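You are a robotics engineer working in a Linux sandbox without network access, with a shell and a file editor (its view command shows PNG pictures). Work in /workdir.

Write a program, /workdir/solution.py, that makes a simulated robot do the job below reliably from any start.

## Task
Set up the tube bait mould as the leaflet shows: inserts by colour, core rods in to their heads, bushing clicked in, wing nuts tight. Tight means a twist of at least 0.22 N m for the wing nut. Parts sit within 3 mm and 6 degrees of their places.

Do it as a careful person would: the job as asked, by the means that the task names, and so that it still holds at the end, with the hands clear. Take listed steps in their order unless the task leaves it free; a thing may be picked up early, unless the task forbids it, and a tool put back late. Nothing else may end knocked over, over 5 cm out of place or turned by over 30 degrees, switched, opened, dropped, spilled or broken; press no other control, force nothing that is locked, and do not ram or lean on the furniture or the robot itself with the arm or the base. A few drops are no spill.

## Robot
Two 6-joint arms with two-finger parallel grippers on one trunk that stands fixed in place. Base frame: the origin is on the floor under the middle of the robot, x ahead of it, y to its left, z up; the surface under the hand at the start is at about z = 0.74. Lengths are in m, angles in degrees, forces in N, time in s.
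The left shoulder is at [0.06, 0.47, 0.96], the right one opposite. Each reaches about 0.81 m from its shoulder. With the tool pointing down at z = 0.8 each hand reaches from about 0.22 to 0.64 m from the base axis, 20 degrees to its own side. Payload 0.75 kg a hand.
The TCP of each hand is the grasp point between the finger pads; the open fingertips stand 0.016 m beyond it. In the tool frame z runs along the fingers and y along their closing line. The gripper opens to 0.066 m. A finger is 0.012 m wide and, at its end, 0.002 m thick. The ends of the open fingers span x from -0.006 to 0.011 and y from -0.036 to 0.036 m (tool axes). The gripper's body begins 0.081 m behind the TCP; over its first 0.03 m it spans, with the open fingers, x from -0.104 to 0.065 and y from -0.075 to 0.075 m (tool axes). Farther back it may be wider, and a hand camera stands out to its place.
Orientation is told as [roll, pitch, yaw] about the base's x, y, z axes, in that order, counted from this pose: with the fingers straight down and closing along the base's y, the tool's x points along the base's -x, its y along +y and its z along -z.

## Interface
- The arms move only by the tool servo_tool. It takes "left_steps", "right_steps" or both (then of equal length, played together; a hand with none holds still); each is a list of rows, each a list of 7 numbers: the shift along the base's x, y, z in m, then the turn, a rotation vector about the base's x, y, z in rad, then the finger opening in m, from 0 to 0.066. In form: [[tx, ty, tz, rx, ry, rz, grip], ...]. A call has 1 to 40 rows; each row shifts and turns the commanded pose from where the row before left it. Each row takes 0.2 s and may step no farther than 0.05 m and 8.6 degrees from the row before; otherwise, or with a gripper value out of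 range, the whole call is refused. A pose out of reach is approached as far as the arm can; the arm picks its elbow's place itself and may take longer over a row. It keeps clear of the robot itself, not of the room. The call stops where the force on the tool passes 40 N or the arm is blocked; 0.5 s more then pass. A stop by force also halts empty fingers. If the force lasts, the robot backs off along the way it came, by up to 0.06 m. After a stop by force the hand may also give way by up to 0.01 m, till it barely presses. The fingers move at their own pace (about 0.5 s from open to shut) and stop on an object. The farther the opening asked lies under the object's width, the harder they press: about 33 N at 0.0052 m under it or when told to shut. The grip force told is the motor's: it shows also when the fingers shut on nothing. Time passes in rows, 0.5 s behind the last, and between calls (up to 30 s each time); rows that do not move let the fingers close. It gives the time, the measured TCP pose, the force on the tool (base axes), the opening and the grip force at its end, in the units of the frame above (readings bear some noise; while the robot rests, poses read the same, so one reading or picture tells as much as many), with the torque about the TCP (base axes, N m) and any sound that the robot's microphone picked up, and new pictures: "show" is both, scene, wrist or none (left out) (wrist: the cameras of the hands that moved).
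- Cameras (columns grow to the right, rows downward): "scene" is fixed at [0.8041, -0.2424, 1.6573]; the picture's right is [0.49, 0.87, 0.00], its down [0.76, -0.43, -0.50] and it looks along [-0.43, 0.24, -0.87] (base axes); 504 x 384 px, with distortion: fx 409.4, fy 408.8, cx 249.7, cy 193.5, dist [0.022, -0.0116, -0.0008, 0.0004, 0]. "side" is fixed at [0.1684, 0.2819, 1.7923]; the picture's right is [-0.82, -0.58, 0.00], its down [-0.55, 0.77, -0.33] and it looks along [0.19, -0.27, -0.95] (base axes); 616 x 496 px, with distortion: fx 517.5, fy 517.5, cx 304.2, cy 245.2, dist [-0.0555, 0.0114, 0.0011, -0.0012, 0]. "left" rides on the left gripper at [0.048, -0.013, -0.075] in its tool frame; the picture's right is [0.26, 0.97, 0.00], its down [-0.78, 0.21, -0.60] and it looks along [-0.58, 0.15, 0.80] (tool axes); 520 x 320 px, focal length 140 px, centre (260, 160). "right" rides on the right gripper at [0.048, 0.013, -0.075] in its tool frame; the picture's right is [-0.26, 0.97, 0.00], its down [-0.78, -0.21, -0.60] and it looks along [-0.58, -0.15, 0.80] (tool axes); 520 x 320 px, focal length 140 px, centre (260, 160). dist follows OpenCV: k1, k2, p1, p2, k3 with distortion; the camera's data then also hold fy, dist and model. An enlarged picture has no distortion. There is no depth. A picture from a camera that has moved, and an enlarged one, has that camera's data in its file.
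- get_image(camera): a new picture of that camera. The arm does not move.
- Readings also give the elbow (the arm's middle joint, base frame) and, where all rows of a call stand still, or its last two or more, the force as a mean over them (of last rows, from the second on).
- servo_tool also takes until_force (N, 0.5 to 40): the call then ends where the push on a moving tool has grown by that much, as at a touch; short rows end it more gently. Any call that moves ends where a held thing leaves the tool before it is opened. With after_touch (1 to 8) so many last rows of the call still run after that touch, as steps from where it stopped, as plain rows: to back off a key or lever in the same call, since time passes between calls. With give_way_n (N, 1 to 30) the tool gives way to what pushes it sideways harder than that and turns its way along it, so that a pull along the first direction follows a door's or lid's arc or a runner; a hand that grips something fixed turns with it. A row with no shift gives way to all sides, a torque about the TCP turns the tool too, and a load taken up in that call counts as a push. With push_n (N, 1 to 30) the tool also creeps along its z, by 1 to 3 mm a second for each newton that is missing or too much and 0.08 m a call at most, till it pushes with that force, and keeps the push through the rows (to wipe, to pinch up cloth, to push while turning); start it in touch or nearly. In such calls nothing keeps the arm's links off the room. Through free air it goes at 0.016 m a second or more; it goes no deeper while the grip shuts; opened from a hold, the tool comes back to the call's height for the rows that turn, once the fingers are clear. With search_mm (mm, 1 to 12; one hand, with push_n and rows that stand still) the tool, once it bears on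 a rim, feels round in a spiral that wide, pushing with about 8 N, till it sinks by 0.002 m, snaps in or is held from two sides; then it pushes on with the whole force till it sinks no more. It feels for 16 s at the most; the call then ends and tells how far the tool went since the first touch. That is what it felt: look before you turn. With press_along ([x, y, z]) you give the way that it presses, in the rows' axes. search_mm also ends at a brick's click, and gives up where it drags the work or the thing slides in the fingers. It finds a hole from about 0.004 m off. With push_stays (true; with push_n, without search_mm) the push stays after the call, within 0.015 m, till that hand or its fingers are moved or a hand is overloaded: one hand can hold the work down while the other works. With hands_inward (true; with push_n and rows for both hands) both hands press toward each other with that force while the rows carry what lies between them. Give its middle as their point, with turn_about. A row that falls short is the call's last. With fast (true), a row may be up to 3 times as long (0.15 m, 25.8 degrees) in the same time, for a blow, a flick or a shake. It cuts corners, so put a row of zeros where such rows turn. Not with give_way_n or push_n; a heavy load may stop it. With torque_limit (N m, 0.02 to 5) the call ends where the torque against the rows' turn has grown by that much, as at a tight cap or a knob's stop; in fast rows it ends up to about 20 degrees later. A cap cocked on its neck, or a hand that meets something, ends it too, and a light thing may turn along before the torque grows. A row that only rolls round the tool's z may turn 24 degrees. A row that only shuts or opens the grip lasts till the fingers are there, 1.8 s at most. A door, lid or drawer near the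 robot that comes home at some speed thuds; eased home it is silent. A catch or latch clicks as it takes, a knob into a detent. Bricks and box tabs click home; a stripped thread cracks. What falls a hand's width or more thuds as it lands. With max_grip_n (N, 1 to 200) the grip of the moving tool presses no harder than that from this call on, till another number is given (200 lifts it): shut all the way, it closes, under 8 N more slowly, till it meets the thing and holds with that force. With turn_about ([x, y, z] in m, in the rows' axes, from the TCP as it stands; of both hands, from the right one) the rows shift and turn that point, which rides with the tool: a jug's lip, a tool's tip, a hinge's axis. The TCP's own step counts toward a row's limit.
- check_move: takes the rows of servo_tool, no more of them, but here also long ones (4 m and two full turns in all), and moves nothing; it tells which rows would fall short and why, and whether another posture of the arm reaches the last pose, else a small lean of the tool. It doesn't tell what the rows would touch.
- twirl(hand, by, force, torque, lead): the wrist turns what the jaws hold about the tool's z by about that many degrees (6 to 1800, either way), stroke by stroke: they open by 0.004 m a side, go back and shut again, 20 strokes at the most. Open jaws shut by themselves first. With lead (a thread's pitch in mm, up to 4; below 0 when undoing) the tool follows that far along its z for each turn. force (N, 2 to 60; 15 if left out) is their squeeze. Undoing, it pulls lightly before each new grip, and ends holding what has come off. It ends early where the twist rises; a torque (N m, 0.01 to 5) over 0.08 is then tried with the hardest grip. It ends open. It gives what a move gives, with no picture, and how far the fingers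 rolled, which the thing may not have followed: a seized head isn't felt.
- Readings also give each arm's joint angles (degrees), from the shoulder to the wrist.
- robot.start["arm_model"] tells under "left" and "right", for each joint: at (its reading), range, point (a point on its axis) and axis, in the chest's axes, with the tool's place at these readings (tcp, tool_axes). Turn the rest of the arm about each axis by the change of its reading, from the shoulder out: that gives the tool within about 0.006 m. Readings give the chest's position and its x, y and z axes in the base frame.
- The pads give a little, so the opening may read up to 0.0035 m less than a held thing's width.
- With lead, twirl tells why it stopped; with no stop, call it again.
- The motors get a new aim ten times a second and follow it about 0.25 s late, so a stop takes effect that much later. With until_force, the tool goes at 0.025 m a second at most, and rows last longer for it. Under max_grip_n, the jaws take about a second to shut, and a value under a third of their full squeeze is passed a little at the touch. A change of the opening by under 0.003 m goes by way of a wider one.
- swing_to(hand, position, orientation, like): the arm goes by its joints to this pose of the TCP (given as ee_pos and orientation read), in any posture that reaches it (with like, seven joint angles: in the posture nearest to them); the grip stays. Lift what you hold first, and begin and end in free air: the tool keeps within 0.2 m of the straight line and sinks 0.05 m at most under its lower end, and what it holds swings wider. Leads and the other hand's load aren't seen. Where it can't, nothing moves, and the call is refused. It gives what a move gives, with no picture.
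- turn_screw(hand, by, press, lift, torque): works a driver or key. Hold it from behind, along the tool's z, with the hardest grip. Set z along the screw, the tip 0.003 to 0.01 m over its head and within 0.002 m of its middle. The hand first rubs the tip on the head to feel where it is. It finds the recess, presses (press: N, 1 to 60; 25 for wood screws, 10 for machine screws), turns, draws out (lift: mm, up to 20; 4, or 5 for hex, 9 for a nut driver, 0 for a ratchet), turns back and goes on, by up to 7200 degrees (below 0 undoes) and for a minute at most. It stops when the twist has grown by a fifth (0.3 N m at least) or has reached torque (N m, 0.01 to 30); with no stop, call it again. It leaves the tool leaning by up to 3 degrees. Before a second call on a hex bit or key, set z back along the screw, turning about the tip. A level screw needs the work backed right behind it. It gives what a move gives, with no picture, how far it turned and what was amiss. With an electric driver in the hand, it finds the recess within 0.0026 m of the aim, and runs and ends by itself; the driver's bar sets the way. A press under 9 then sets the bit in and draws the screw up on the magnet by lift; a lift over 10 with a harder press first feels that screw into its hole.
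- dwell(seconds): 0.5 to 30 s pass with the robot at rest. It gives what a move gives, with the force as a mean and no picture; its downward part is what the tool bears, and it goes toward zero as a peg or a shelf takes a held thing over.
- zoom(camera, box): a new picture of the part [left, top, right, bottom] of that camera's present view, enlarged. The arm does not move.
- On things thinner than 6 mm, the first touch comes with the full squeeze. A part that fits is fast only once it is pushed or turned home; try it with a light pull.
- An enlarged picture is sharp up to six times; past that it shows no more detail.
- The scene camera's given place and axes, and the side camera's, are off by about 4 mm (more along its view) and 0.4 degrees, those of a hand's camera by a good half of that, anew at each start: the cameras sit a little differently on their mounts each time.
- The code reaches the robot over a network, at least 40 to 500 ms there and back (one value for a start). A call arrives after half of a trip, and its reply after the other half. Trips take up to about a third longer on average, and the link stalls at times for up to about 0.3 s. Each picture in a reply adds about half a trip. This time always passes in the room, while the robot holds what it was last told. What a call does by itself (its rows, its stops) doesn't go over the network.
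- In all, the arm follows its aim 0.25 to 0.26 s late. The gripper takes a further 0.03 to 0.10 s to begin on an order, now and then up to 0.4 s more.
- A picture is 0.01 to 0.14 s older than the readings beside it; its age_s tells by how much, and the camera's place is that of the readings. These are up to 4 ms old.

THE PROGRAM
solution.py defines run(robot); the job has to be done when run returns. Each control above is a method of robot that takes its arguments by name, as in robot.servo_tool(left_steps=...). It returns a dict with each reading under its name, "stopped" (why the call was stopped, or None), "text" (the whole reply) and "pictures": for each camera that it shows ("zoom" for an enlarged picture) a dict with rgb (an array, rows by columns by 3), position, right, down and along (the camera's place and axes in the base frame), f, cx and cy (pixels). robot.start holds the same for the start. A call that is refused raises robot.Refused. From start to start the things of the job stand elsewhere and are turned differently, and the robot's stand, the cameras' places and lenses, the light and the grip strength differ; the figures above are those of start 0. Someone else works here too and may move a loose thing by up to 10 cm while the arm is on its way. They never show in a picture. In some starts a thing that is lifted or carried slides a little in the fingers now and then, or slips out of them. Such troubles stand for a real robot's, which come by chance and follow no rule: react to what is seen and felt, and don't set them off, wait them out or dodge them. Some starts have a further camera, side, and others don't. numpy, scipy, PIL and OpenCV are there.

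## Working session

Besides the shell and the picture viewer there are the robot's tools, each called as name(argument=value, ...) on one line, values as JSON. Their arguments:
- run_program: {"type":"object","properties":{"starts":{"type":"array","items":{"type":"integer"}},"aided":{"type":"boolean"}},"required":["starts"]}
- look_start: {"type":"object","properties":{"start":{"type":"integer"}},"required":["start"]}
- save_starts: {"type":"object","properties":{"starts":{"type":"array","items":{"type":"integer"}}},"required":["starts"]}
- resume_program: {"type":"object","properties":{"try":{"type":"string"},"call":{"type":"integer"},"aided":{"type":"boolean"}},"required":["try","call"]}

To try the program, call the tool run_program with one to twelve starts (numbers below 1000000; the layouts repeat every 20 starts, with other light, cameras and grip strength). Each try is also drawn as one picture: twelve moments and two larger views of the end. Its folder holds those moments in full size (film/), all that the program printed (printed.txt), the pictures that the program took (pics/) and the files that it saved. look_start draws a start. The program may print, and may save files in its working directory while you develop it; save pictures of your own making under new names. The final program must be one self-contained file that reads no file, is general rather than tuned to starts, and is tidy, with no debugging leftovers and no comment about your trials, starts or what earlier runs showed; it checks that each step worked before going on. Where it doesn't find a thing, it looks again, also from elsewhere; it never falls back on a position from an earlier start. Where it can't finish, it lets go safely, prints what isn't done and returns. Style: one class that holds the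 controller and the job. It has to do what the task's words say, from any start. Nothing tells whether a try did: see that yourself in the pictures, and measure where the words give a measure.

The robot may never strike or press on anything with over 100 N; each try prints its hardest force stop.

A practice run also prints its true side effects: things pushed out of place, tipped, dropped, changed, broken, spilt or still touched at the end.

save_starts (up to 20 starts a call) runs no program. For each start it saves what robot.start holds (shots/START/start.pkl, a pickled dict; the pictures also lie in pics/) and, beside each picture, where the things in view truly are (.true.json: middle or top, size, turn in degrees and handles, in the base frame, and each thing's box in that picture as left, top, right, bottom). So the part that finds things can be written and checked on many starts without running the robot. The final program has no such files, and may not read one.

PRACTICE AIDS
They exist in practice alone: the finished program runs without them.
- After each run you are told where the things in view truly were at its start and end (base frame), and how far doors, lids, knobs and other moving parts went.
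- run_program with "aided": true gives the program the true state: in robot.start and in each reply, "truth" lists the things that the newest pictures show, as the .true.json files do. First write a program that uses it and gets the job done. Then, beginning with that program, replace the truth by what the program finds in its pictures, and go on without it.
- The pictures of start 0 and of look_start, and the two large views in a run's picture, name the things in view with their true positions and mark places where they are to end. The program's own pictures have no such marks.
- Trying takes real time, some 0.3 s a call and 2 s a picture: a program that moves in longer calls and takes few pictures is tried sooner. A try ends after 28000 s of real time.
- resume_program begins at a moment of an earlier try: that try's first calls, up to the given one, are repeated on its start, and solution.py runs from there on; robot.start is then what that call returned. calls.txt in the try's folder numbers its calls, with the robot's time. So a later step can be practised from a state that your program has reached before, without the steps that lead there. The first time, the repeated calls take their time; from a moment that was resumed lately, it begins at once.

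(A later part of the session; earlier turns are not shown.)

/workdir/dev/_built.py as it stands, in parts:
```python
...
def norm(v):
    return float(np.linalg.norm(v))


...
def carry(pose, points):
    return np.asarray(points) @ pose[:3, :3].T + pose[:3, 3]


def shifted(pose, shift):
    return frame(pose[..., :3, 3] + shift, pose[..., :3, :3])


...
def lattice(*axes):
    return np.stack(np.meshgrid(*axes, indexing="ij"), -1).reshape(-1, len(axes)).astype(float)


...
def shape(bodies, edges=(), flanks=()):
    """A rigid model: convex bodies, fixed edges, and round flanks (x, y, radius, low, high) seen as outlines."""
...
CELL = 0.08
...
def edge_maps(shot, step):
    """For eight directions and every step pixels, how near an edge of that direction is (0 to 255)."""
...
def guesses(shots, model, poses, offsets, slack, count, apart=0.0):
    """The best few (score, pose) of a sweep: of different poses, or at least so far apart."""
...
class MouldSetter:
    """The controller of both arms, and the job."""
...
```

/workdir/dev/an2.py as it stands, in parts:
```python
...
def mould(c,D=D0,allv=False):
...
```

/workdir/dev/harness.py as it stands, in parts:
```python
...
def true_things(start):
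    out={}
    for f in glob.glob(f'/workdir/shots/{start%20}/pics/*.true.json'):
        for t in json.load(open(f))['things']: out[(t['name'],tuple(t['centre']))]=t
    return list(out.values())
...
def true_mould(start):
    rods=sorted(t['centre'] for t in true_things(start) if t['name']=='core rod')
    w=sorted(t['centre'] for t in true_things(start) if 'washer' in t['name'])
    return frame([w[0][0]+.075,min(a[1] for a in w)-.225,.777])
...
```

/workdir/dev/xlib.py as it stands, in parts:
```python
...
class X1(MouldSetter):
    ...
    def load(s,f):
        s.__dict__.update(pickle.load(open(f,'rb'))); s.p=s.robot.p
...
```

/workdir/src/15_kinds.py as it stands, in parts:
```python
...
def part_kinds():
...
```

```bash
cd /workdir/runs; for s in 17 6; do echo == $s; cut -c1-170 029_start$s/log.txt | grep -v "scan \[\|find .* None" | awk '!(/PRINT Trying again: no way/ && c++>1) && !(/RECOVER/ && d++>3) && !(/out of reach/ && e++>1) && !(/misfit/ && f++>9)' | head -95; done; cd ../dev; python -c "
from harness import *
for s in (4,17):
  for t in true_things(s): print(s,t['name'],t['centre'],t.get('size'),t.get('turn'))
" | grep -i "pin\|gold"
```

```text
== 17
[9]    mould left 22.0 0.82 554 [431.9  -0.5 776.9] -0.94
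[12]    mould left 8.5 0.82 488 [432.3   4.4 776.8] 0.65
[18] calibrated left True [-0.4  0.1 -0.1  2.6  2.2 -0. ] [432.3   4.5 777.2]
[21]    mould right 17.6 0.81 569 [430.8   3.  777.1] 0.37
[24]    mould right 6.2 0.82 477 [433.2   5.3 777.2] 0.63
[31] calibrated right True [ 0.5 -0.2 -0.2  1.4 -1.  -1.5] [432.8   5.1 777.3]
[241] examine lid True 0.85>0.83>0.83 n1 [479.7 295.4 784.8] moved [-0.2  0.5  0.8] z [-0.  0.  1.] tint [-0.02 -0.02]
[246] examine rod True 0.82>0.59>0.77 n9 [ 477.8 -298.4  766.3] moved [-0.9 -3.6  2.5] z [1.   0.01 0.01] tint [0.01 0.02]
[250] examine rod True 0.82>0.46>0.74 n9 [ 477.8 -261.5  764.2] moved [ 2.9 -7.8  5.4] z [ 1.   -0.01 -0.04] tint [0.   0.01]
[254] examine rod True 0.80>0.50>0.68 n17 [ 478.6 -336.7  765.3] moved [ 2.7 -4.2  5.9] z [ 1.   -0.   -0.02] tint [0.   0.02]
[258] examine rod True 0.79>0.35>0.70 n17 [ 476.5 -222.5  766.3] moved [ 2.6 -8.5  8. ] z [1.   0.   0.01] tint [-0.    0.01]
[262] examine rod False 0.71>0.22>0.26 n17 [235.5 -54.5 762.7] moved [0. 0. 0.] z [-0.01 -1.   -0.05] tint [0.18 0.11]
[269] examine rod False 0.71>0.40>0.47 n17 [429.7 109.3 757.1] moved [0. 0. 0.] z [-1.   -0.02 -0.05] tint [-0.06  0.05]
[274] examine rod False 0.71>0.54>0.54 n17 [ 672.  -433.8  750.1] moved [0. 0. 0.] z [-1.    0.02 -0.05] tint [-0.02 -0.04]
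[278] examine rod False 0.69>0.16>0.40 n17 [ 227.3 -237.   765.7] moved [0. 0. 0.] z [ 1.    0.07 -0.06] tint [0.01 0.01]
[282] examine rod True 0.68>0.51>0.75 n17 [ 479.5 -299.7  764.5] moved [15.4 -4.7 11.7] z [1.   0.01 0.  ] tint [-0.01  0.01]
[286] examine rod False 0.68>0.54>0.54 n17 [ 670.2 -435.9  754.3] moved [0. 0. 0.] z [-1.   -0.04 -0.05] tint [-0.01 -0.04]
[290] examine rod False 0.68>0.43>0.57 n17 [ 664.4 -470.9  767.3] moved [0. 0. 0.] z [-1.    0.   -0.06] tint [ 0.04 -0.01]
[295] examine rod False 0.66>0.47>0.50 n17 [657.1 447.8 756.3] moved [0. 0. 0.] z [-1.   -0.06 -0.05] tint [0.61 0.85]
[299] examine rod False 0.66>0.19>0.24 n17 [235.9 -55.3 763.5] moved [0. 0. 0.] z [ 0.01 -1.    0.  ] tint [0.18 0.11]
[304] examine rod True 0.66>0.54>0.74 n9 [ 477.7 -260.9  766.1] moved [ 14.7 -10.3   9.8] z [1.   0.01 0.01] tint [0.   0.01]
[362] examine rod True 0.82>0.71>0.71 n17 [ 476.8 -185.   765.3] moved [ 0.3 -2.3  0.1] z [ 1.    0.01 -0.  ] tint [0.   0.01]
[367] examine nut True 0.82>0.60>0.72 n9 [511.6 150.2 770.3] moved [ 1.4 -0.2  6.3] z [ 0.   -0.01  1.  ] tint [0.44 0.46]
[371] examine nut True 0.80>0.75>0.75 n9 [355.1 339.2 770.5] moved [ 0.1 -0.5  2.4] z [-0. -0.  1.] tint [0.44 0.48]
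[376] examine insert True 0.84>0.77>0.77 n9 [ 377.9 -261.7  760. ] moved [-0.9 -1.3  0.1] z [-0.01  0.    1.  ] tint [0.83 0.03]
[380] examine insert True 0.65>0.42>0.82 n17 [ 373.7 -405.6  755.8] moved [ 0.7 -1.  -1.6] z [ 0.22 -0.76  0.62] tint [0.51 0.53]
[384] examine insert True 0.82>0.76>0.76 n9 [ 405.1 -213.3  759.5] moved [-1.1 -1.7  0.8] z [-0. -0.  1.] tint [-0.34  0.36]
[388] examine insert True 0.84>0.72>0.72 n17 [ 272.7 -317.3  759.4] moved [-0.8 -1.   0.3] z [-0.02  0.    1.  ] tint [-0.51 -0.38]
[392] examine insert True 0.84>0.69>0.69 n17 [ 307.9 -236.5  760.5] moved [ 1.7 -1.8  1.8] z [-0.01 -0.02  1.  ] tint [ 0.04 -0.47]
[398] examine bushing True 0.81>0.68>0.68 n17 [ 437.4 -131.8  762.3] moved [ 0.  -0.9 -0.1] z [ 0.01 -0.01  1.  ] tint [0.47 0.49]
[402] examine pin True 0.82>0.73>0.73 n9 [548.3 -35.8 766.6] moved [ 0.5 -0.1  0.3] z [-0. -0.  1.] tint [-0.08  0.03]
[406] examine pin True 0.79>0.72>0.72 n9 [ 543.  -108.   766.8] moved [-0.2  0.   2.6] z [-0.01  0.    1.  ] tint [-0.09  0.04]
[411] examine washer True 0.86>0.32>0.78 n2 [355.8 278.9 762.1] moved [ 0.2 -0.5  8.8] z [-0.   -0.02  1.  ] tint [-0.04 -0.05]
[415] examine washer True 0.85>0.49>0.73 n10 [355.9 278.8 762.2] moved [ 1.6  2.9 10.8] z [ 0.01 -0.   -1.  ] tint [-0.06 -0.06]
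[419] examine washer True 0.79>0.53>0.71 n10 [356.4 229.1 762.7] moved [1.3 3.3 7.2] z [-0.04 -0.04  1.  ] tint [-0.06 -0.07]
[419] mat [[227.4, 401.6], [240.3, -396.8], [580.9, -391.3], [567.9, 407.1]] 2563
[419] CHECKPOINT 903.8 cpu 265 00:21:41
[419]    misfit [143.1 -29.  -11.4]mm [-0.03 -0.62  0.  ]deg
[419] PICK pin right [ 543.  -108.   766.8] cam 15 yaw 46 tilt -0
[423]    match 0.81 [-0.3 -0.4  0.6]mm [-0.04  0.55 -0.02]deg
[429]    load [0.77, 0.63, 0.46, 0.57] [-1.3 -0.8 -0.3]mm [-0.74 -0.22  0.19]deg w 10.6
[429] SEAT right cam 15 yaw 46 tilt -1
[432]    load [0.81, 0.81, 0.37, 0.39] [-0.3  0.   0.1]mm [-0.08 -0.23  0.02]deg w 10.6
[433]    settle left [-0.1 -0.3  3.2] calls 1
[435]    load [0.81, 0.69, 0.7, 0.55] [ 0.  -0.  -0.2]mm [ 0.05  0.19 -0.02]deg w 10.6
[439]    settle left [-1.2 -1.2 -0.7] calls 4
[442]    sink [1.2, 1.2, 11.7] (3, 0.1, 0.2, 7.0) (3, -0.1, 0.5, 2.6) (3, -0.2, 0.3, -0.9)
[450] examine pin True 0.72>0.74>0.74 n9 [399.6 -80.6 778.2] moved [ 0.  -0.2 -5.1] z [0.01 0.01 1.  ] tint [-0.03 -0.02]
[450]    misfit [0.3 0.2 0. ]mm [-0.58  0.57  0.  ]deg
[450] DONE 0 pin
[450] CHECKPOINT 955.4 cpu 272 00:22:52
[450]    misfit [  79.4 -126.5  -11.6]mm [ 0.04 -0.19  0.  ]deg
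[450] PICK pin right [548.3 -35.8 766.6] cam -40 yaw -105 tilt 0
[453]    match 0.79 [-0.3 -0.1  0.7]mm [-0.27 -0.06 -0.01]deg
[459]    load [0.76, 0.67, 0.59, 0.73] [ 0.1 -0.8 -0.4]mm [ 0.09 -0.09  0.05]deg w 10.5
[459] SEAT right cam -40 yaw -104 tilt 0
[461]    mould right None 0.79 12 [433.4   4.6 777.2] 0.59
[461] PRINT Trying again: the mould is not seen where it was.
[461] RECOVER
[464]    load [0.71, 0.73, 0.64, 0.59] [-0.  0.  0.]mm [-0.08  0.06 -0.07]deg w 10.5
[464] SEAT right cam -40 yaw -104 tilt -0
[466]    mould right None 0.00 0 [433.4   4.6 777.2] 0.59
[466] PRINT Trying again: the mould is not seen where it was.
[466] RECOVER
[470]    load [0.66, 0.69, 0.66, 0.6] [0.1 0.2 0.4]mm [-0.62  1.22 -0.52]deg w 10.5
[477]    mould left 19.7 0.77 627 [432.8   7.2 777.1] 0.21
[480]    mould left 2.9 0.77 485 [434.    6.4 777.1] 0.08
[486] calibrated left True [-0.1  0.4 -0.4  2.6  2.3 -0.2] [434.6   6.6 777.1]
[489]    mould right 16.8 0.81 564 [433.9   6.3 777.1] 0.87
[494]    mould right 3.2 0.85 449 [431.6   4.8 777.3] 0.55
[498] calibrated right True [ 0.5 -0.2 -0.2  1.4 -1.1 -1.4] [432.5   5.3 777. ]
[498] LAY right [276. -54. 766.] cam -39 yaw -61 tilt -1
[501]    load [0.7, 0.71, 0.44, 0.76] [ 0.4 -1.8  5.1]mm [ 4.44 11.86  2.73]deg w 10.5
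[510] examine pin True 0.73>0.29>0.76 n9 [281.9 -57.4 764.8] moved [ 7.  -4.6  0.1] z [-0. -0.  1.] tint [-0.07  0.02]
[510]    misfit [-186.2 -146.   -13.2]mm [ 0.06 -0.09  0.  ]deg
[510] PICK pin left [281.9 -57.4 764.8] cam 5 yaw -105 tilt 0
[515]    match 0.78 [-0.5  1.7  0.7]mm [ 0.18 -0.1  -0.01]deg
[515]    settle left [ 0.5 -2.1  2.3] calls 2
[518]    settle left [ 0.1  1.2 -1.2] calls 3
[522]    load [0.77, 0.76, 0.77, 0.63] [ 0.7 -0.4 -0.3]mm [ 0.84  0.52 -0.08]deg w 10.5
[522] SEAT left cam 6 yaw -29 tilt 1
[525]    load [0.81, 0.8, 0.81, 0.7] [ 0.1 -0.   0. ]mm [-0.43  0.13  0.04]deg w 10.5
[528]    load [0.8, 0.79, 0.8, 0.65] [ 0.1 -0.   0. ]mm [-0.06 -0.03  0.01]deg w 10.5
[532]    settle left [ 1.6 -1.9  2.4] calls 4
[536]    sink [-1.6, 1.9, 8.6] (3, 0.4, -1.2, 6.8) (3, 1.1, -1.3, 6.5) (25, 0.6, -0.7, 1.5) (25, 0.1, -0.4, -2.0)
[544] examine pin True 0.76>0.74>0.74 n9 [467.1  90.3 778.1] moved [-0.1  0.4 -3.9] z [-0. -0.  1.] tint [-0.01 -0.02]
[544]    misfit [-0.1  0.   0.1]mm [ 0.24 -0.22  0.  ]deg
[544] DONE 1 pin
[544] CHECKPOINT 1182.4 cpu 302 00:28:49
[544]    misfit [ -30.8 -322.1  -14.8]mm [-0.56 -0.28 72.94]deg
[544] PICK insert right [ 377.9 -261.7  760. ] cam -0 yaw 74 tilt -1
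[548]    match 0.76 [-0.4 -0.5  0.4]mm [0.1  0.36 0.16]deg
[553]    load [0.68, 0.68, 0.67, 0.68] [-1.2 -0.9  0.2]mm [ 0.25 -0.29 -0.12]deg w 19.0
[553] LAY right [276.   -2.  758.7] cam -0 yaw -0 tilt 0
[556]    load [0.71, 0.69, 0.71, 0.63] [-0.1  0.   0.3]mm [-0.12 -0.39  0.22]deg w 19.0
== 6
[13]    mould left 23.2 0.82 579 [527.6  -2.6 776.9] 1.03
[16]    mould left 5.5 0.79 525 [528.2  -6.8 776.9] 0.22
[23] calibrated left True [ 0.7 -0.2 -0.3 -5.   0.   0.8] [529.9  -9.4 777.3]
[26]    mould right 21.3 0.80 576 [532.8  -5.  777.4] -0.13
[29]    mould right 3.2 0.78 494 [533.4  -3.9 777.5] -0.09
[36] calibrated right True [-0.4 -0.2 -0.1  0.5  1.5 -1.7] [533.1  -3.2 777.7]
[254] examine lid True 0.86>0.83>0.83 n1 [585.3 285.4 786.4] moved [ 0.1  0.1 -1.3] z [-0. -0.  1.] tint [-0.06 -0.03]
[259] examine rod True 0.82>0.63>0.69 n17 [ 572.  -307.9  765.5] moved [ 2.9 -0.   8.5] z [ 1.   -0.01  0.01] tint [-0.01  0.01]
[263] examine rod True 0.82>0.73>0.73 n9 [ 572.9 -232.2  765.8] moved [0.9 2.  5. ] z [ 1.    0.   -0.01] tint [-0.01  0.  ]
[267] examine rod True 0.81>0.58>0.72 n9 [ 572.4 -193.9  766. ] moved [0.1 1.3 5.3] z [ 1.   -0.01  0.01] tint [-0.02  0.01]
[271] examine rod True 0.80>0.59>0.74 n9 [ 572.6 -269.9  766. ] moved [0.6 3.5 5.8] z [1. 0. 0.] tint [-0.01  0.01]
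[275] examine rod True 0.69>0.32>0.76 n9 [ 572.  -307.7  766.5] moved [ 15.9  12.3 -13.4] z [ 1. -0.  0.] tint [-0.01  0.01]
[280] examine rod False 0.68>0.41>0.47 n17 [580.7 391.  752.2] moved [0. 0. 0.] z [ 1.    0.02 -0.05] tint [-0.11  0.02]
[284] examine rod False 0.65>0.37>0.44 n17 [634.4 398.8 745.4] moved [0. 0. 0.] z [ 1.   -0.06 -0.05] tint [0.15 0.09]
[289] examine rod True 0.63>0.42>0.79 n9 [ 572.6 -231.8  765.6] moved [15.7  7.4  9.9] z [ 1.   -0.01  0.01] tint [-0.    0.01]
[294] examine rod False 0.62>0.44>0.51 n17 [634.5 398.6 743.7] moved [0. 0. 0.] z [ 1.   -0.05  0.  ] tint [0.15 0.09]
[299] examine rod True 0.62>0.47>0.76 n9 [ 571.9 -346.   765.9] moved [ 24.1 -22.4 -11.3] z [ 1.   -0.01  0.02] tint [-0.    0.01]
[304] examine nut True 0.82>0.72>0.72 n9 [461.6 331.5 771.5] moved [ 0.4 -1.7  1.7] z [-0.01 -0.01  1.  ] tint [0.42 0.5 ]
[308] examine nut True 0.77>0.48>0.76 n9 [615.1 140.6 770.4] moved [1.3 1.2 7.7] z [0.01 0.   1.  ] tint [0.28 0.36]
[313] examine insert True 0.78>0.73>0.73 n9 [ 461.9 -282.8  759.1] moved [0.5 0.9 0.2] z [ 0.   -0.01  1.  ] tint [0.79 0.02]
[317] examine insert False 0.64>0.26>0.53 n17 [ 607.5 -218.6  727. ] moved [0. 0. 0.] z [0.03 0.02 1.  ] tint [0.12 0.18]
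[321] examine insert False 0.61>0.07>0.33 n17 [ 503.9 -160.8  754.3] moved [0. 0. 0.] z [-0.99 -0.12 -0.  ] tint [0.32 0.42]
[326] examine insert False 0.60>0.23>0.37 n17 [462.5 342.8 749.1] moved [0. 0. 0.] z [0.   0.01 1.  ] tint [0.34 0.43]
[331] examine insert False 0.59>0.05>0.32 n17 [ 500.5 -161.4  753.6] moved [0. 0. 0.] z [ 0. -0. -1.] tint [0.35 0.46]
[454] examine insert True 0.79>0.71>0.71 n17 [ 441.1 -426.3  749.8] moved [ 1.3  0.6 -1.8] z [-0.21 -0.98 -0.05] tint [0.5  0.57]
[458] examine insert True 0.84>0.67>0.67 n17 [ 344.2 -210.3  759.3] moved [0.7 0.5 0.6] z [-0.01  0.02  1.  ] tint [-0.32  0.33]
[462] examine insert True 0.82>0.76>0.76 n9 [ 392.4 -345.8  759.3] moved [0.2 0.4 1.4] z [-0.01 -0.    1.  ] tint [-0.53 -0.41]
[466] examine insert True 0.68>0.45>0.66 n17 [ 390.9 -257.   759.3] moved [1.9 3.7 8. ] z [-0.01 -0.01  1.  ] tint [ 0.02 -0.48]
[470] examine bushing False 0.85>0.06>0.26 n17 [ 500.1 -164.6  761.7] moved [0. 0. 0.] z [ 0. -0.  1.] tint [0.32 0.44]
[475] examine bushing False 0.83>0.22>0.28 n17 [600.5 523.4 761.9] moved [0. 0. 0.] z [-0.01 -0.    1.  ] tint [-0.  0.]
[480] examine bushing False 0.81>0.06>0.36 n17 [ 500.  -164.7  770.7] moved [0. 0. 0.] z [-0.01  0.01 -1.  ] tint [0.31 0.43]
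[485] examine bushing False 0.73>0.25>0.30 n17 [598.3 524.7 763. ] moved [0. 0. 0.] z [ 0. -0. -1.] tint [-0. -0.]
[490] examine bushing False 0.58>0.27>0.37 n17 [ 541.2 -194.7  745.3] moved [0. 0. 0.] z [-0.01 -0.    1.  ] tint [-0.06 -0.05]
[495] examine bushing False 0.55>0.26>0.34 n17 [463.9 337.  749.6] moved [0. 0. 0.] z [-0.01 -0.02  1.  ] tint [0.35 0.42]
[500] examine bushing False 0.55>0.21>0.38 n17 [ 541.4 -194.7  750. ] moved [0. 0. 0.] z [ 0.01  0.   -1.  ] tint [-0.07 -0.04]
[512] examine bushing True 0.79>0.67>0.67 n17 [ 429.  -224.9  762.8] moved [0.7 1.4 1.7] z [-0.01  0.    1.  ] tint [0.29 0.37]
[517] examine pin False 0.78>0.20>0.38 n17 [349.7 303.8 748.9] moved [0. 0. 0.] z [ 0.02 -0.01  1.  ] tint [-0.01  0.  ]
[521] examine pin True 0.78>0.72>0.72 n17 [347.6 149.  766. ] moved [1.3 0.3 0.7] z [ 0.01 -0.01  1.  ] tint [-0.05  0.02]
[525] examine pin True 0.78>0.72>0.72 n17 [652.1 -39.2 766.7] moved [-0.4 -2.2  2.4] z [-0.01  0.01  1.  ] tint [-0.09  0.02]
[529] examine washer True 0.81>0.31>0.75 n2 [460.5 271.8 762.9] moved [ 0.9 -3.8  4.1] z [ 0.02 -0.02  1.  ] tint [-0.1  -0.08]
[533] examine washer True 0.81>0.50>0.71 n10 [460.6 222.2 763.3] moved [ 1.1 -2.3  4.5] z [-0.02 -0.02  1.  ] tint [-0.1  -0.08]
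[533] mat [[330.0, -401.9], [668.3, -405.2], [676.2, 394.0], [337.9, 397.3]] 2583
[533] CHECKPOINT 1093.5 cpu 332 00:26:33
[533]    misfit [154.1  49.5 -12. ]mm [-0.49 -0.47  0.  ]deg
[533] PICK pin right [652.1 -39.2 766.7] cam 50 yaw 46 tilt -1
[537]    match 0.79 [-0.1  1.2  0. ]mm [ 0.32  0.53 -0.02]deg
[544]    load [0.78, 0.78, 0.78, 0.77] [-1.4  0.2 -0.1]mm [ 0.08 -0.12 -0.09]deg w 10.5
[544] SEAT right cam 50 yaw 90 tilt 0
[547]    load [0.74, 0.74, 0.72, 0.66] [ 0.2  0.  -0.2]mm [ 0.1  -0.08 -0.12]deg w 10.5
[551]    load [0.76, 0.77, 0.75, 0.7] [ 0.   0.  -0.1]mm [ 0.12 -0.06 -0.15]deg w 10.5
[557]    sink [-0.3, -0.1, 10.7] (3, -0.3, -0.1, 6.6) (3, -0.2, 0.3, 1.8) (3, -0.2, 0.3, -2.1)
[565] examine pin True 0.72>0.67>0.67 n17 [497.3 -88.2 778.4] moved [ 0.1 -0.3 -4. ] z [0.02 0.02 1.  ] tint [-0.04 -0.03]
[565]    misfit [-0.1  0.  -0.1]mm [-1.35  1.04  0.  ]deg
[565] DONE 0 pin
[565] CHECKPOINT 1146.2 cpu 343 00:28:09
[565]    misfit [-220.9   66.6  -12.5]mm [0.68 0.31 0.  ]deg
[565] PICK pin left [347.6 149.  766. ] cam 20 yaw -120 tilt -1
[569]    match 0.73 [ 0.1 -0.   0.6]mm [-0.21 -0.37 -0.02]deg
[574]    load [0.77, 0.72, 0.73, 0.77] [ 0.  -0.5 -0.4]mm [ 1.48  0.42 -0.55]deg w 10.4
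[574] SEAT left cam 20 yaw -46 tilt 2
[577]    load [0.81, 0.8, 0.81, 0.78] [0.4 0.1 0.4]mm [ 0.  -0.2 -0. ]deg w 10.4
[582]    load [0.81, 0.81, 0.81, 0.68] [-0.   0.1  0.5]mm [-0.09  0.13  0.04]deg w 10.4
[586]    settle left [-1.3  0.5 -0.6] calls 4
[589]    sink [1.3, -0.5, 11.6] (3, -0.5, 0.2, 6.5) (3, -0.3, -0.0, 2.5) (3, -0.0, -0.6, 0.3)
[597] examine pin True 0.72>0.72>0.72 n17 [568.7  80.5 778.1] moved [-0.2  0.4 -6.3] z [0.01 0.01 1.  ] tint [-0.07 -0.04]
[597]    misfit [-0.2 -0.  -0. ]mm [-0.63  0.58  0.  ]deg
[597] DONE 1 pin
[597] CHECKPOINT 1199.5 cpu 354 00:29:48
[597]    misfit [ -43.  -334.9  -15.9]mm [0.43 0.19 0.28]deg
[597] PICK insert right [ 461.9 -282.8  759.1] cam -0 yaw -0 tilt 0
[601]    match 0.70 [-0.1 -1.   0.3]mm [-0.06 -0.51  0.05]deg
[606]    load [0.61, 0.61, 0.61, 0.51] [-0.6  0.3  0.6]mm [-0.36 -0.57  0.08]deg w 19.1
[606] LAY right [376.  -50.  758.8] cam -1 yaw 90 tilt -0
[609]    load [0.67, 0.68, 0.67, 0.55] [ 0.1  0.1 -0.7]mm [-0.68  0.04  0.12]deg w 19.1
[617] examine insert True 0.73>0.77>0.77 n9 [378.  -48.9 759.2] moved [ 1.  -0.1 -0.3] z [-0. -0.  1.] tint [0.73 0.02]
[617]    misfit [-128.2 -101.4  -15.8]mm [  0.29   0.03 -89.82]deg
[617] PICK insert left [378.  -48.9 759.2] cam -20 yaw 90 tilt -0
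[621]    match 0.79 [-0.4  0.3 -0.6]mm [ 0.37 -0.35  0.32]deg
[629]    load [0.66, 0.69, 0.67, 0.59] [-0.3 -0.1  0.1]mm [ 0.3  -0.29 -0.3 ]deg w 18.8
[629] SEAT left cam -20 yaw 179 tilt 0
[633]    load [0.63, 0.63, 0.63, 0.59] [ 0.3  0.  -0.3]mm [ 0.12  0.02 -0.06]deg w 18.8
[634]    settle left [ 0.6 -0.6  2.6] calls 1
[636]    load [0.64, 0.63, 0.62, 0.5] [ 0.  0. -0.]mm [ 0.1  -0.02  0.2 ]deg w 18.8
[640]    settle left [ 0.3 -0.4  2.3] calls 4
[642]    sink [-0.3, 0.4, 5.4] (3, 0.4, -0.5, 2.7) (3, 0.4, -0.2, -0.3)
[650] examine insert True 0.77>0.64>0.74 n9 [506.1  52.4 775.3] moved [-0.6  0.5 -4.6] z [-0.01 -0.02  1.  ] tint [ 0.62 -0.02]
[650]    misfit [-0.2  0.2  0.2]mm [ 1.16 -0.31  0.65]deg
[650] DONE 2 insert
[650] CHECKPOINT 1307.7 cpu 370 00:32:43
[650]    misfit [ -63.1 -451.   -25.4]mm [92.44 -8.99 -9.41]deg
[650] PICK insert right [ 441.1 -426.3  749.8] cam 53 yaw 77 tilt 1
[654]    match 0.77 [ 0.1 -1.5 -0.1]mm [-1.05 -0.68 -0.12]deg
[659]    load [0.64, 0.8, 0.68, 0.67] [-6.6  0.5 11.3]mm [ -0.26 -66.57  -0.7 ]deg w 25.3
[659] LAY right [ 376.1 -102.1  761. ] cam -17 yaw 119 tilt -0
[662]    load [0.72, 0.74, 0.74, 0.63] [-0.3  0.1  0.4]mm [0.08 0.19 0.04]deg w 25.3
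4 guide pin [0.6, 0.143, 0.766] [0.012, 0.012, 0.03] None
4 guide pin [0.64, 0.296, 0.746] [0.012, 0.012, 0.03] None
4 gold skirt insert [0.396, -0.282, 0.759] [0.02, 0.026, 0.016] None
17 guide pin [0.549, -0.043, 0.766] [0.012, 0.012, 0.03] None
17 guide pin [0.543, -0.115, 0.766] [0.012, 0.012, 0.03] None
17 gold skirt insert [0.368, -0.41, 0.754] [0.02, 0.026, 0.016] None
```

```bash
cd /workdir; cat v/m.py; ls runs/029_start4/o | head -40; ls runs/029_start17/o | head -70
```

```text
#!/usr/bin/env python3
"""montage: m.py out.png cols scale files..."""
import sys
from PIL import Image, ImageDraw
out,cols,sc=sys.argv[1],int(sys.argv[2]),float(sys.argv[3])
ims=[Image.open(f).convert('RGB') for f in sys.argv[4:]]
w=int(max(i.width for i in ims)*sc);h=int(max(i.height for i in ims)*sc)
W=Image.new('RGB',(w*cols,h*((len(ims)+cols-1)//cols)))
for k,(i,f) in enumerate(zip(ims,sys.argv[4:])):
    i=i.resize((int(i.width*sc),int(i.height*sc)),Image.LANCZOS)
    ImageDraw.Draw(i).text((3,3),f.split('/')[-1][:-4],fill=(255,255,0))
    W.paste(i,((k%cols)*w,(k//cols)*h))
W.save(out)
0270_ex_lid.jpg
0275_ex_rod.jpg
0279_ex_rod.jpg
0283_ex_rod.jpg
0287_ex_rod.jpg
0291_ex_rod.jpg
0296_ex_nut.jpg
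0300_ex_nut.jpg
0305_ex_insert.jpg
0309_ex_insert.jpg
0313_ex_insert.jpg
0317_ex_insert.jpg
0321_ex_insert.jpg
0325_ex_bushing.jpg
0330_ex_pin.jpg
0334_ex_pin.jpg
0338_ex_washer.jpg
0342_ex_washer.jpg
0351_load_pin.jpg
0354_load_pin.jpg
0357_load_pin.jpg
0374_ex_pin.jpg
0241_ex_lid.jpg
0246_ex_rod.jpg
0250_ex_rod.jpg
0254_ex_rod.jpg
0258_ex_rod.jpg
0262_ex_rod.jpg
0269_ex_rod.jpg
0274_ex_rod.jpg
0278_ex_rod.jpg
0282_ex_rod.jpg
0286_ex_rod.jpg
0290_ex_rod.jpg
0295_ex_rod.jpg
0299_ex_rod.jpg
0304_ex_rod.jpg
0362_ex_rod.jpg
0367_ex_nut.jpg
0371_ex_nut.jpg
0376_ex_insert.jpg
0380_ex_insert.jpg
0384_ex_insert.jpg
0388_ex_insert.jpg
0392_ex_insert.jpg
0398_ex_bushing.jpg
0402_ex_pin.jpg
0406_ex_pin.jpg
0411_ex_washer.jpg
0415_ex_washer.jpg
0419_ex_washer.jpg
0429_load_pin.jpg
0432_load_pin.jpg
0435_load_pin.jpg
0450_ex_pin.jpg
0459_load_pin.jpg
0461_mould.jpg
0464_load_pin.jpg
0466_mould.jpg
0470_load_pin.jpg
0501_load_pin.jpg
0510_ex_pin.jpg
0522_load_pin.jpg
0525_load_pin.jpg
0528_load_pin.jpg
0544_ex_pin.jpg
0553_load_insert.jpg
0556_load_insert.jpg
0564_ex_insert.jpg
0574_load_insert.jpg
0577_load_insert.jpg
0580_load_insert.jpg
0596_ex_insert.jpg
```

```bash
cd /workdir; python v/m.py v/a.png 3 1.0 runs/029_start4/o/0330_ex_pin.jpg runs/029_start17/o/0461_mould.jpg runs/029_start17/o/0466_mould.jpg runs/029_start17/o/0380_ex_insert.jpg runs/029_start17/o/0501_load_pin.jpg runs/029_start17/o/0510_ex_pin.jpg; ls runs/029_start4; ls runs/029_start4/film
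```

```text
calls.pkl
calls.txt
ck_342.pkl
ck_374.pkl
film
film.png
log.txt
o
pics
printed.txt
solution.py
start.pkl
00_0s.png
01_26s.png
02_60s.png
03_106s.png
04_138s.png
05_182s.png
06_226s.png
07_282s.png
08_354s.png
09_499s.png
10_630s.png
11_747s.png
```

View /workdir/v/a.png

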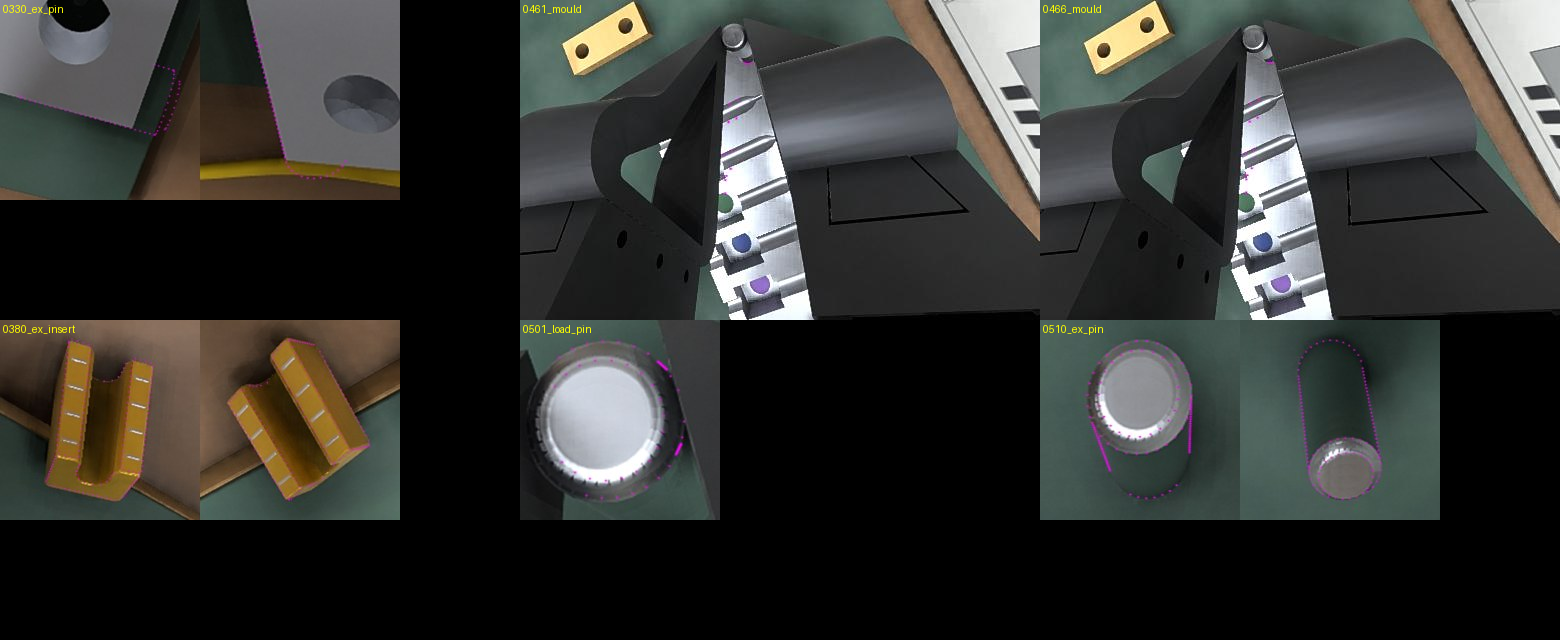

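```bash
cd /workdir/dev; cat t17.py; echo ----; cat t19.py; grep -n "no way" ../runs/029_start17/log.txt | head -2; grep -B6 -m1 "no way" ../runs/029_start17/log.txt | cut -c1-170; ls ../runs/029_start17/*.pkl; grep -B12 -m1 "no way" ../runs/029_start6/log.txt | cut -c1-170
```

```text
from harness import *
d=sys.argv[1]; st=int(d.rsplit('start',1)[1])
V,tiles=pickle.load(open(d+'/tiles.pkl','rb'))
J=MouldSetter.__new__(MouldSetter); vars(J).update(V); J.kinds=part_kinds()
M=true_mould(st); off=J.mould.pose[:3,3]-M[:3,3]
T=[(t['name'],np.array(t['centre'])) for t in true_things(st)]+[('wing nut',M[:3,3]+[-.075,.335,0]),('wing nut',M[:3,3]+[.085,.14,0])]
t=time.time(); F=[]; print(len(tiles))
for name,cell,v in tiles:
    s=Record(**v); s.image=cv2.GaussianBlur(s.rgb.astype(np.float32),(0,0),.7)+30; s.maps={}
    for k in J.kinds.values():
        if not k.large:
            for f in J.sightings(s,k,cell,3): f.cell=cell; f.f=s.f; F.append(f)
print(time.time()-t)
for k in J.kinds.values():
    if k.large: continue
    G=sorted([f for f in F if f.kind is k],key=lambda f:-f.score); out=[]; kept=[]
    for f in G:
        m=middle_of(f)
        if any(norm((m-o)[:2])<.012 for o in kept): continue
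        kept.append(m); n,c=min(T,key=lambda a:norm((a[1]-m+off)[:2])); dd=norm((c-m+off)[:2])
        ok=k.name.split()[-1] in n and dd<.025
        onm=(np.abs(carry(inverse(J.mould.pose),m)[:2])<(.06,.11)).all()
        if ok or len(kept)<=14: out.append(f"{'*' if ok else ''}{f.score:.2f}/{f.likeness:.2f}"+(f'({dd*1000:.0f})' if ok else '(M)' if onm else f'({n.split()[-1]})' if dd<.04 else ''))
    print(k.name,' '.join(out))
im=np.dstack([J.bare*255]*3).astype(np.uint8); Image.fromarray(cv2.resize(im,None,fx=3,fy=3,interpolation=0)).save(f'/workdir/v/bare{st}.png')
----
from harness import *
def world(st):
    J=MouldSetter(Record(start=pickle.load(open(f'/workdir/shots/{st}/start.pkl','rb')))); K=J.kinds
    M=true_mould(st); m=M[:3,3]; J.mould=Record(kind=J.landmark,pose=M,local=frame()); J.things=[J.mould]
    J.mat=np.array([[-.195,-.4],[.145,-.4],[.145,.4],[-.195,.4]])+m[:2]
    J.bare=((GROUND>J.mat[0])&(GROUND<J.mat[2])).all(2).astype(np.uint8)
    def clear(c,h): J.bare[(np.abs(GROUND-c[:2])<h).all(2)]=0
    clear(m,(.062,.11)); clear(m+[-.095,.14,0],(.04,.02)); clear(m+[.04,-.266,0],(.045,.1)); clear(m+[.05,.29,0],(.06,.11))
    L={}
    for t in true_things(st):
        n=t['name']; c=np.array(t['centre']); k=K[[x for x in K if x.split()[-1] in n and x!='mould'][0]]; A=about(2,(t['yaw']+90)*DEG)
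        if k.name=='core rod': A=about(1,np.pi/2)
        elif t['tilt']>3: A=A@about(TILT.get(st,0),t['tilt']*DEG*SG.get(st,1))
        x=Record(kind=k,pose=frame(c-A@k.shape.middle,A),local=None,sure=True,name=n); J.things.append(x); L.setdefault(k.name,[]).append(x)
        if not k.large and k.name!='core rod': clear(c,.016)
    for o in([-.075,.335,-.019],[.085,.14,-.019]):
        x=Record(kind=K['wing nut'],pose=frame(m+o),local=None,sure=True); J.things.append(x); L.setdefault('wing nut',[]).append(x); clear(m+o,.02)
    for n,v in L.items():
        S=[s for s in J.steps if s.kind.name==n]
        if n=='insert': v=[[x for x in v if c in x.name][0] for c in('red','gold','green','blue','purple')]
        else: v.sort(key=lambda x:x.pose[1,3]); S.sort(key=lambda s:s.seat[1,3])
        for s,x in zip(S,v): s.thing=x
    return J
TILT={4:1}; SG={}
def desc(T): return f'{np.arcsin(-T[2,0])/DEG:.0f}'+(f'/t{np.arcsin(T[2,1])/DEG:.0f}' if abs(T[2,1])>.05 else '')
if __name__=='__main__':
  for st in map(int,sys.argv[1:]):
    J=world(st); out=[]; n=0
    for s in J.steps:
        t=s.thing; o=s.kind.name.split()[-1]+':'
        try:
          for i in range(5):
            m=J.plan(s); t.pose=levelled(t.kind,t.pose); T=t.pose@m.hold; o+=m.arm.name[0].upper()+desc(T)
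            t.held=inverse(m.hold); t.width=m.width; t.tries=0; m.arm.load=t; n+=1
            m=J.plan(s); m.arm.load=None
            if m.place is None:
                t.pose=J.mould.pose@s.seat@m.turned; t.local=s.seat; o+='>'+desc(t.pose@inverse(t.held)); break
            t.pose=m.place; o+='_'+desc(t.pose@inverse(t.held))+','
        except RuntimeError as e:
            o+='!!!'+str(e)
            for a in J.arms: a.load=None
        out.append(o)
    print(st,n,' '.join(out),flush=True)
164:[596] PRINT Trying again: no way to take the insert.
167:[597] PRINT Trying again: no way to take the insert.
[574] SEAT left cam -0 yaw -179 tilt -1
[577]    load [0.61, 0.63, 0.62, 0.5] [-0.   0.1  0.1]mm [-0.   -0.04  0.32]deg w 19.2
[580]    load [0.67, 0.67, 0.66, 0.66] [ 0.   0.  -0.1]mm [0.27 0.12 0.38]deg w 19.2
[588]    sink [-0.2, -0.3, 7.4] (3, 1.0, -0.8, 5.2) (3, 1.1, -0.9, 5.1) (25, 1.5, -1.8, 5.2) (25, 1.5, -2.1, 5.2) (25, 1.6, -1.3, 5.2) (25, 0.1, 0.6, -2.3)
[596] examine insert True 0.74>0.61>0.74 n17 [405.   55.3 764.6] moved [ -0.3  -6.2 -12.9] z [-0.   -0.98 -0.17] tint [ 0.32 -0.02]
[596]    misfit [ -0.4  -5.8 -10.4]mm [99.94  2.24 -3.16]deg
[596] PRINT Trying again: no way to take the insert.
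../runs/029_start17/calls.pkl
../runs/029_start17/ck_419.pkl
../runs/029_start17/ck_450.pkl
../runs/029_start17/ck_544.pkl
../runs/029_start17/start.pkl
[723] CHECKPOINT 1458.5 cpu 389 00:36:39
[723]    misfit [-161.2 -207.3  -15.7]mm [-1.17 -0.27 56.28]deg
[723] PICK insert right [ 344.2 -210.3  759.3] cam -30 yaw 55 tilt -1
[727]    match 0.58 [-0.3 -0.7  0.1]mm [ 0.31 -0.87 -0.19]deg
[732]    load [0.57, 0.64, 0.6, 0.6] [-1.4  0.7  3.6]mm [-1.1  -0.8  -0.23]deg w 18.9
[732] SEAT right cam -31 yaw 179 tilt -1
[735]    load [0.62, 0.59, 0.59, 0.6] [ 0.9 -0.8 -1.9]mm [-0.58  0.19  0.14]deg w 18.9
[738]    load [0.61, 0.6, 0.61, 0.6] [-0.2 -0.3  0.3]mm [-0.97 -0.26  1.06]deg w 18.9
[740]    settle left [0.1 0.3 0.9] calls 2
[745]    sink [-0.1, -0.3, 6.8] (3, 0.0, 0.7, 3.7) (3, 0.1, 2.2, 3.3) (25, 1.7, 1.4, 3.2) (25, 1.7, 1.4, 3.4) (25, -0.3, -0.3, 0.1)
[753] examine insert True 0.67>0.52>0.64 n17 [506.6  12.5 765. ] moved [  0.8  16.5 -15.2] z [-0.08  0.14 -0.99] tint [-0.21  0.21]
[753]    misfit [  0.3  16.3 -10.3]mm [-171.64   -5.13    6.98]deg
[753] PRINT Trying again: no way to take the insert.
```

```bash
cd /workdir/dev; cat > t20.py <<'E'
from harness import *
import core
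d=sys.argv[1]; st=int(d.rsplit('start',1)[1])
V,tiles=pickle.load(open(d+'/tiles.pkl','rb'))
J=MouldSetter.__new__(MouldSetter); vars(J).update(V); J.kinds=part_kinds()
M=true_mould(st); off=J.mould.pose[:3,3]-M[:3,3]
T=[(t['name'],np.array(t['centre'])) for t in true_things(st)]+[('wing nut',M[:3,3]+[-.075,.335,0]),('wing nut',M[:3,3]+[.085,.14,0])]
G={}; t0=time.time(); tm=0; dens=[]
for name,cell,v in tiles:
    s=Record(**v); s.image=cv2.GaussianBlur(s.rgb.astype(np.float32),(0,0),.7)+30; s.maps={}; s.covers=s.covers[:2]
    t=time.time(); edge_maps(s,2); tm+=time.time()-t
    for k in J.kinds.values():
        if k.large: continue
        steps=np.arange(-CELL/2,CELL/2+k.slack,k.slack)
        for r,rests in enumerate(k.rests):
            for sc,pose in guesses([s],k.shape,shifted(rests,np.r_[cell[:2],J.mat_level]),lattice(steps,steps,[0]),k.slack,6,.02):
                m=carry(pose,k.shape.middle); n,c=min(T,key=lambda a:norm((a[1]-m+off)[:2])); dd=norm((c-m+off)[:2])
                G.setdefault(k.name,[]).append((sc,r,(n,tuple(c)) if k.name.split()[-1] in n and dd<.014 else None))
print(len(tiles),time.time()-t0,tm)
for k,g in G.items():
    best={}
    for sc,r,n in g:
        if n: best[n]=max(best.get(n,0),sc)
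    sc=np.array([a[0] for a in g])
    print(k,np.round(sorted(best.values()),2),[(t,int((sc>t).sum())) for t in(0,.3,.35,.4,.45,.5,.55)])
E
python t20.py ../runs/028_start4 & python t20.py ../runs/028_start6; wait
```

```text
77 44.34563732147217 4.776233434677124
guide pin [0.67 0.76] [(0, 924), (0.3, 348), (0.35, 232), (0.4, 158), (0.45, 104), (0.5, 70), (0.55, 40)]
insert [0.63 0.65 0.68 0.72 0.74] [(0, 1848), (0.3, 961), (0.35, 671), (0.4, 449), (0.45, 272), (0.5, 134), (0.55, 60)]
core rod [0.62 0.63 0.63 0.66 0.67] [(0, 924), (0.3, 677), (0.35, 458), (0.4, 271), (0.45, 168), (0.5, 75), (0.55, 30)]
bushing [0.75] [(0, 1386), (0.3, 309), (0.35, 160), (0.4, 82), (0.45, 34), (0.5, 19), (0.55, 6)]
washer [0.67 0.82] [(0, 462), (0.3, 59), (0.35, 33), (0.4, 16), (0.45, 12), (0.5, 5), (0.55, 3)]
wing nut [0.7  0.77] [(0, 1386), (0.3, 491), (0.35, 276), (0.4, 116), (0.45, 38), (0.5, 10), (0.55, 4)]
77 45.67419123649597 4.916800498962402
guide pin [0.56 0.64] [(0, 924), (0.3, 311), (0.35, 212), (0.4, 150), (0.45, 104), (0.5, 61), (0.55, 31)]
insert [0.65 0.66 0.71 0.73 0.78] [(0, 1848), (0.3, 741), (0.35, 498), (0.4, 353), (0.45, 237), (0.5, 139), (0.55, 68)]
core rod [0.61 0.63 0.65 0.69 0.69] [(0, 924), (0.3, 639), (0.35, 388), (0.4, 226), (0.45, 118), (0.5, 56), (0.55, 29)]
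bushing [0.86] [(0, 1386), (0.3, 231), (0.35, 126), (0.4, 73), (0.45, 37), (0.5, 23), (0.55, 13)]
washer [0.65 0.79] [(0, 462), (0.3, 51), (0.35, 25), (0.4, 14), (0.45, 10), (0.5, 6), (0.55, 4)]
wing nut [0.71 0.76] [(0, 1386), (0.3, 364), (0.35, 185), (0.4, 66), (0.45, 20), (0.5, 9), (0.55, 2)]
```

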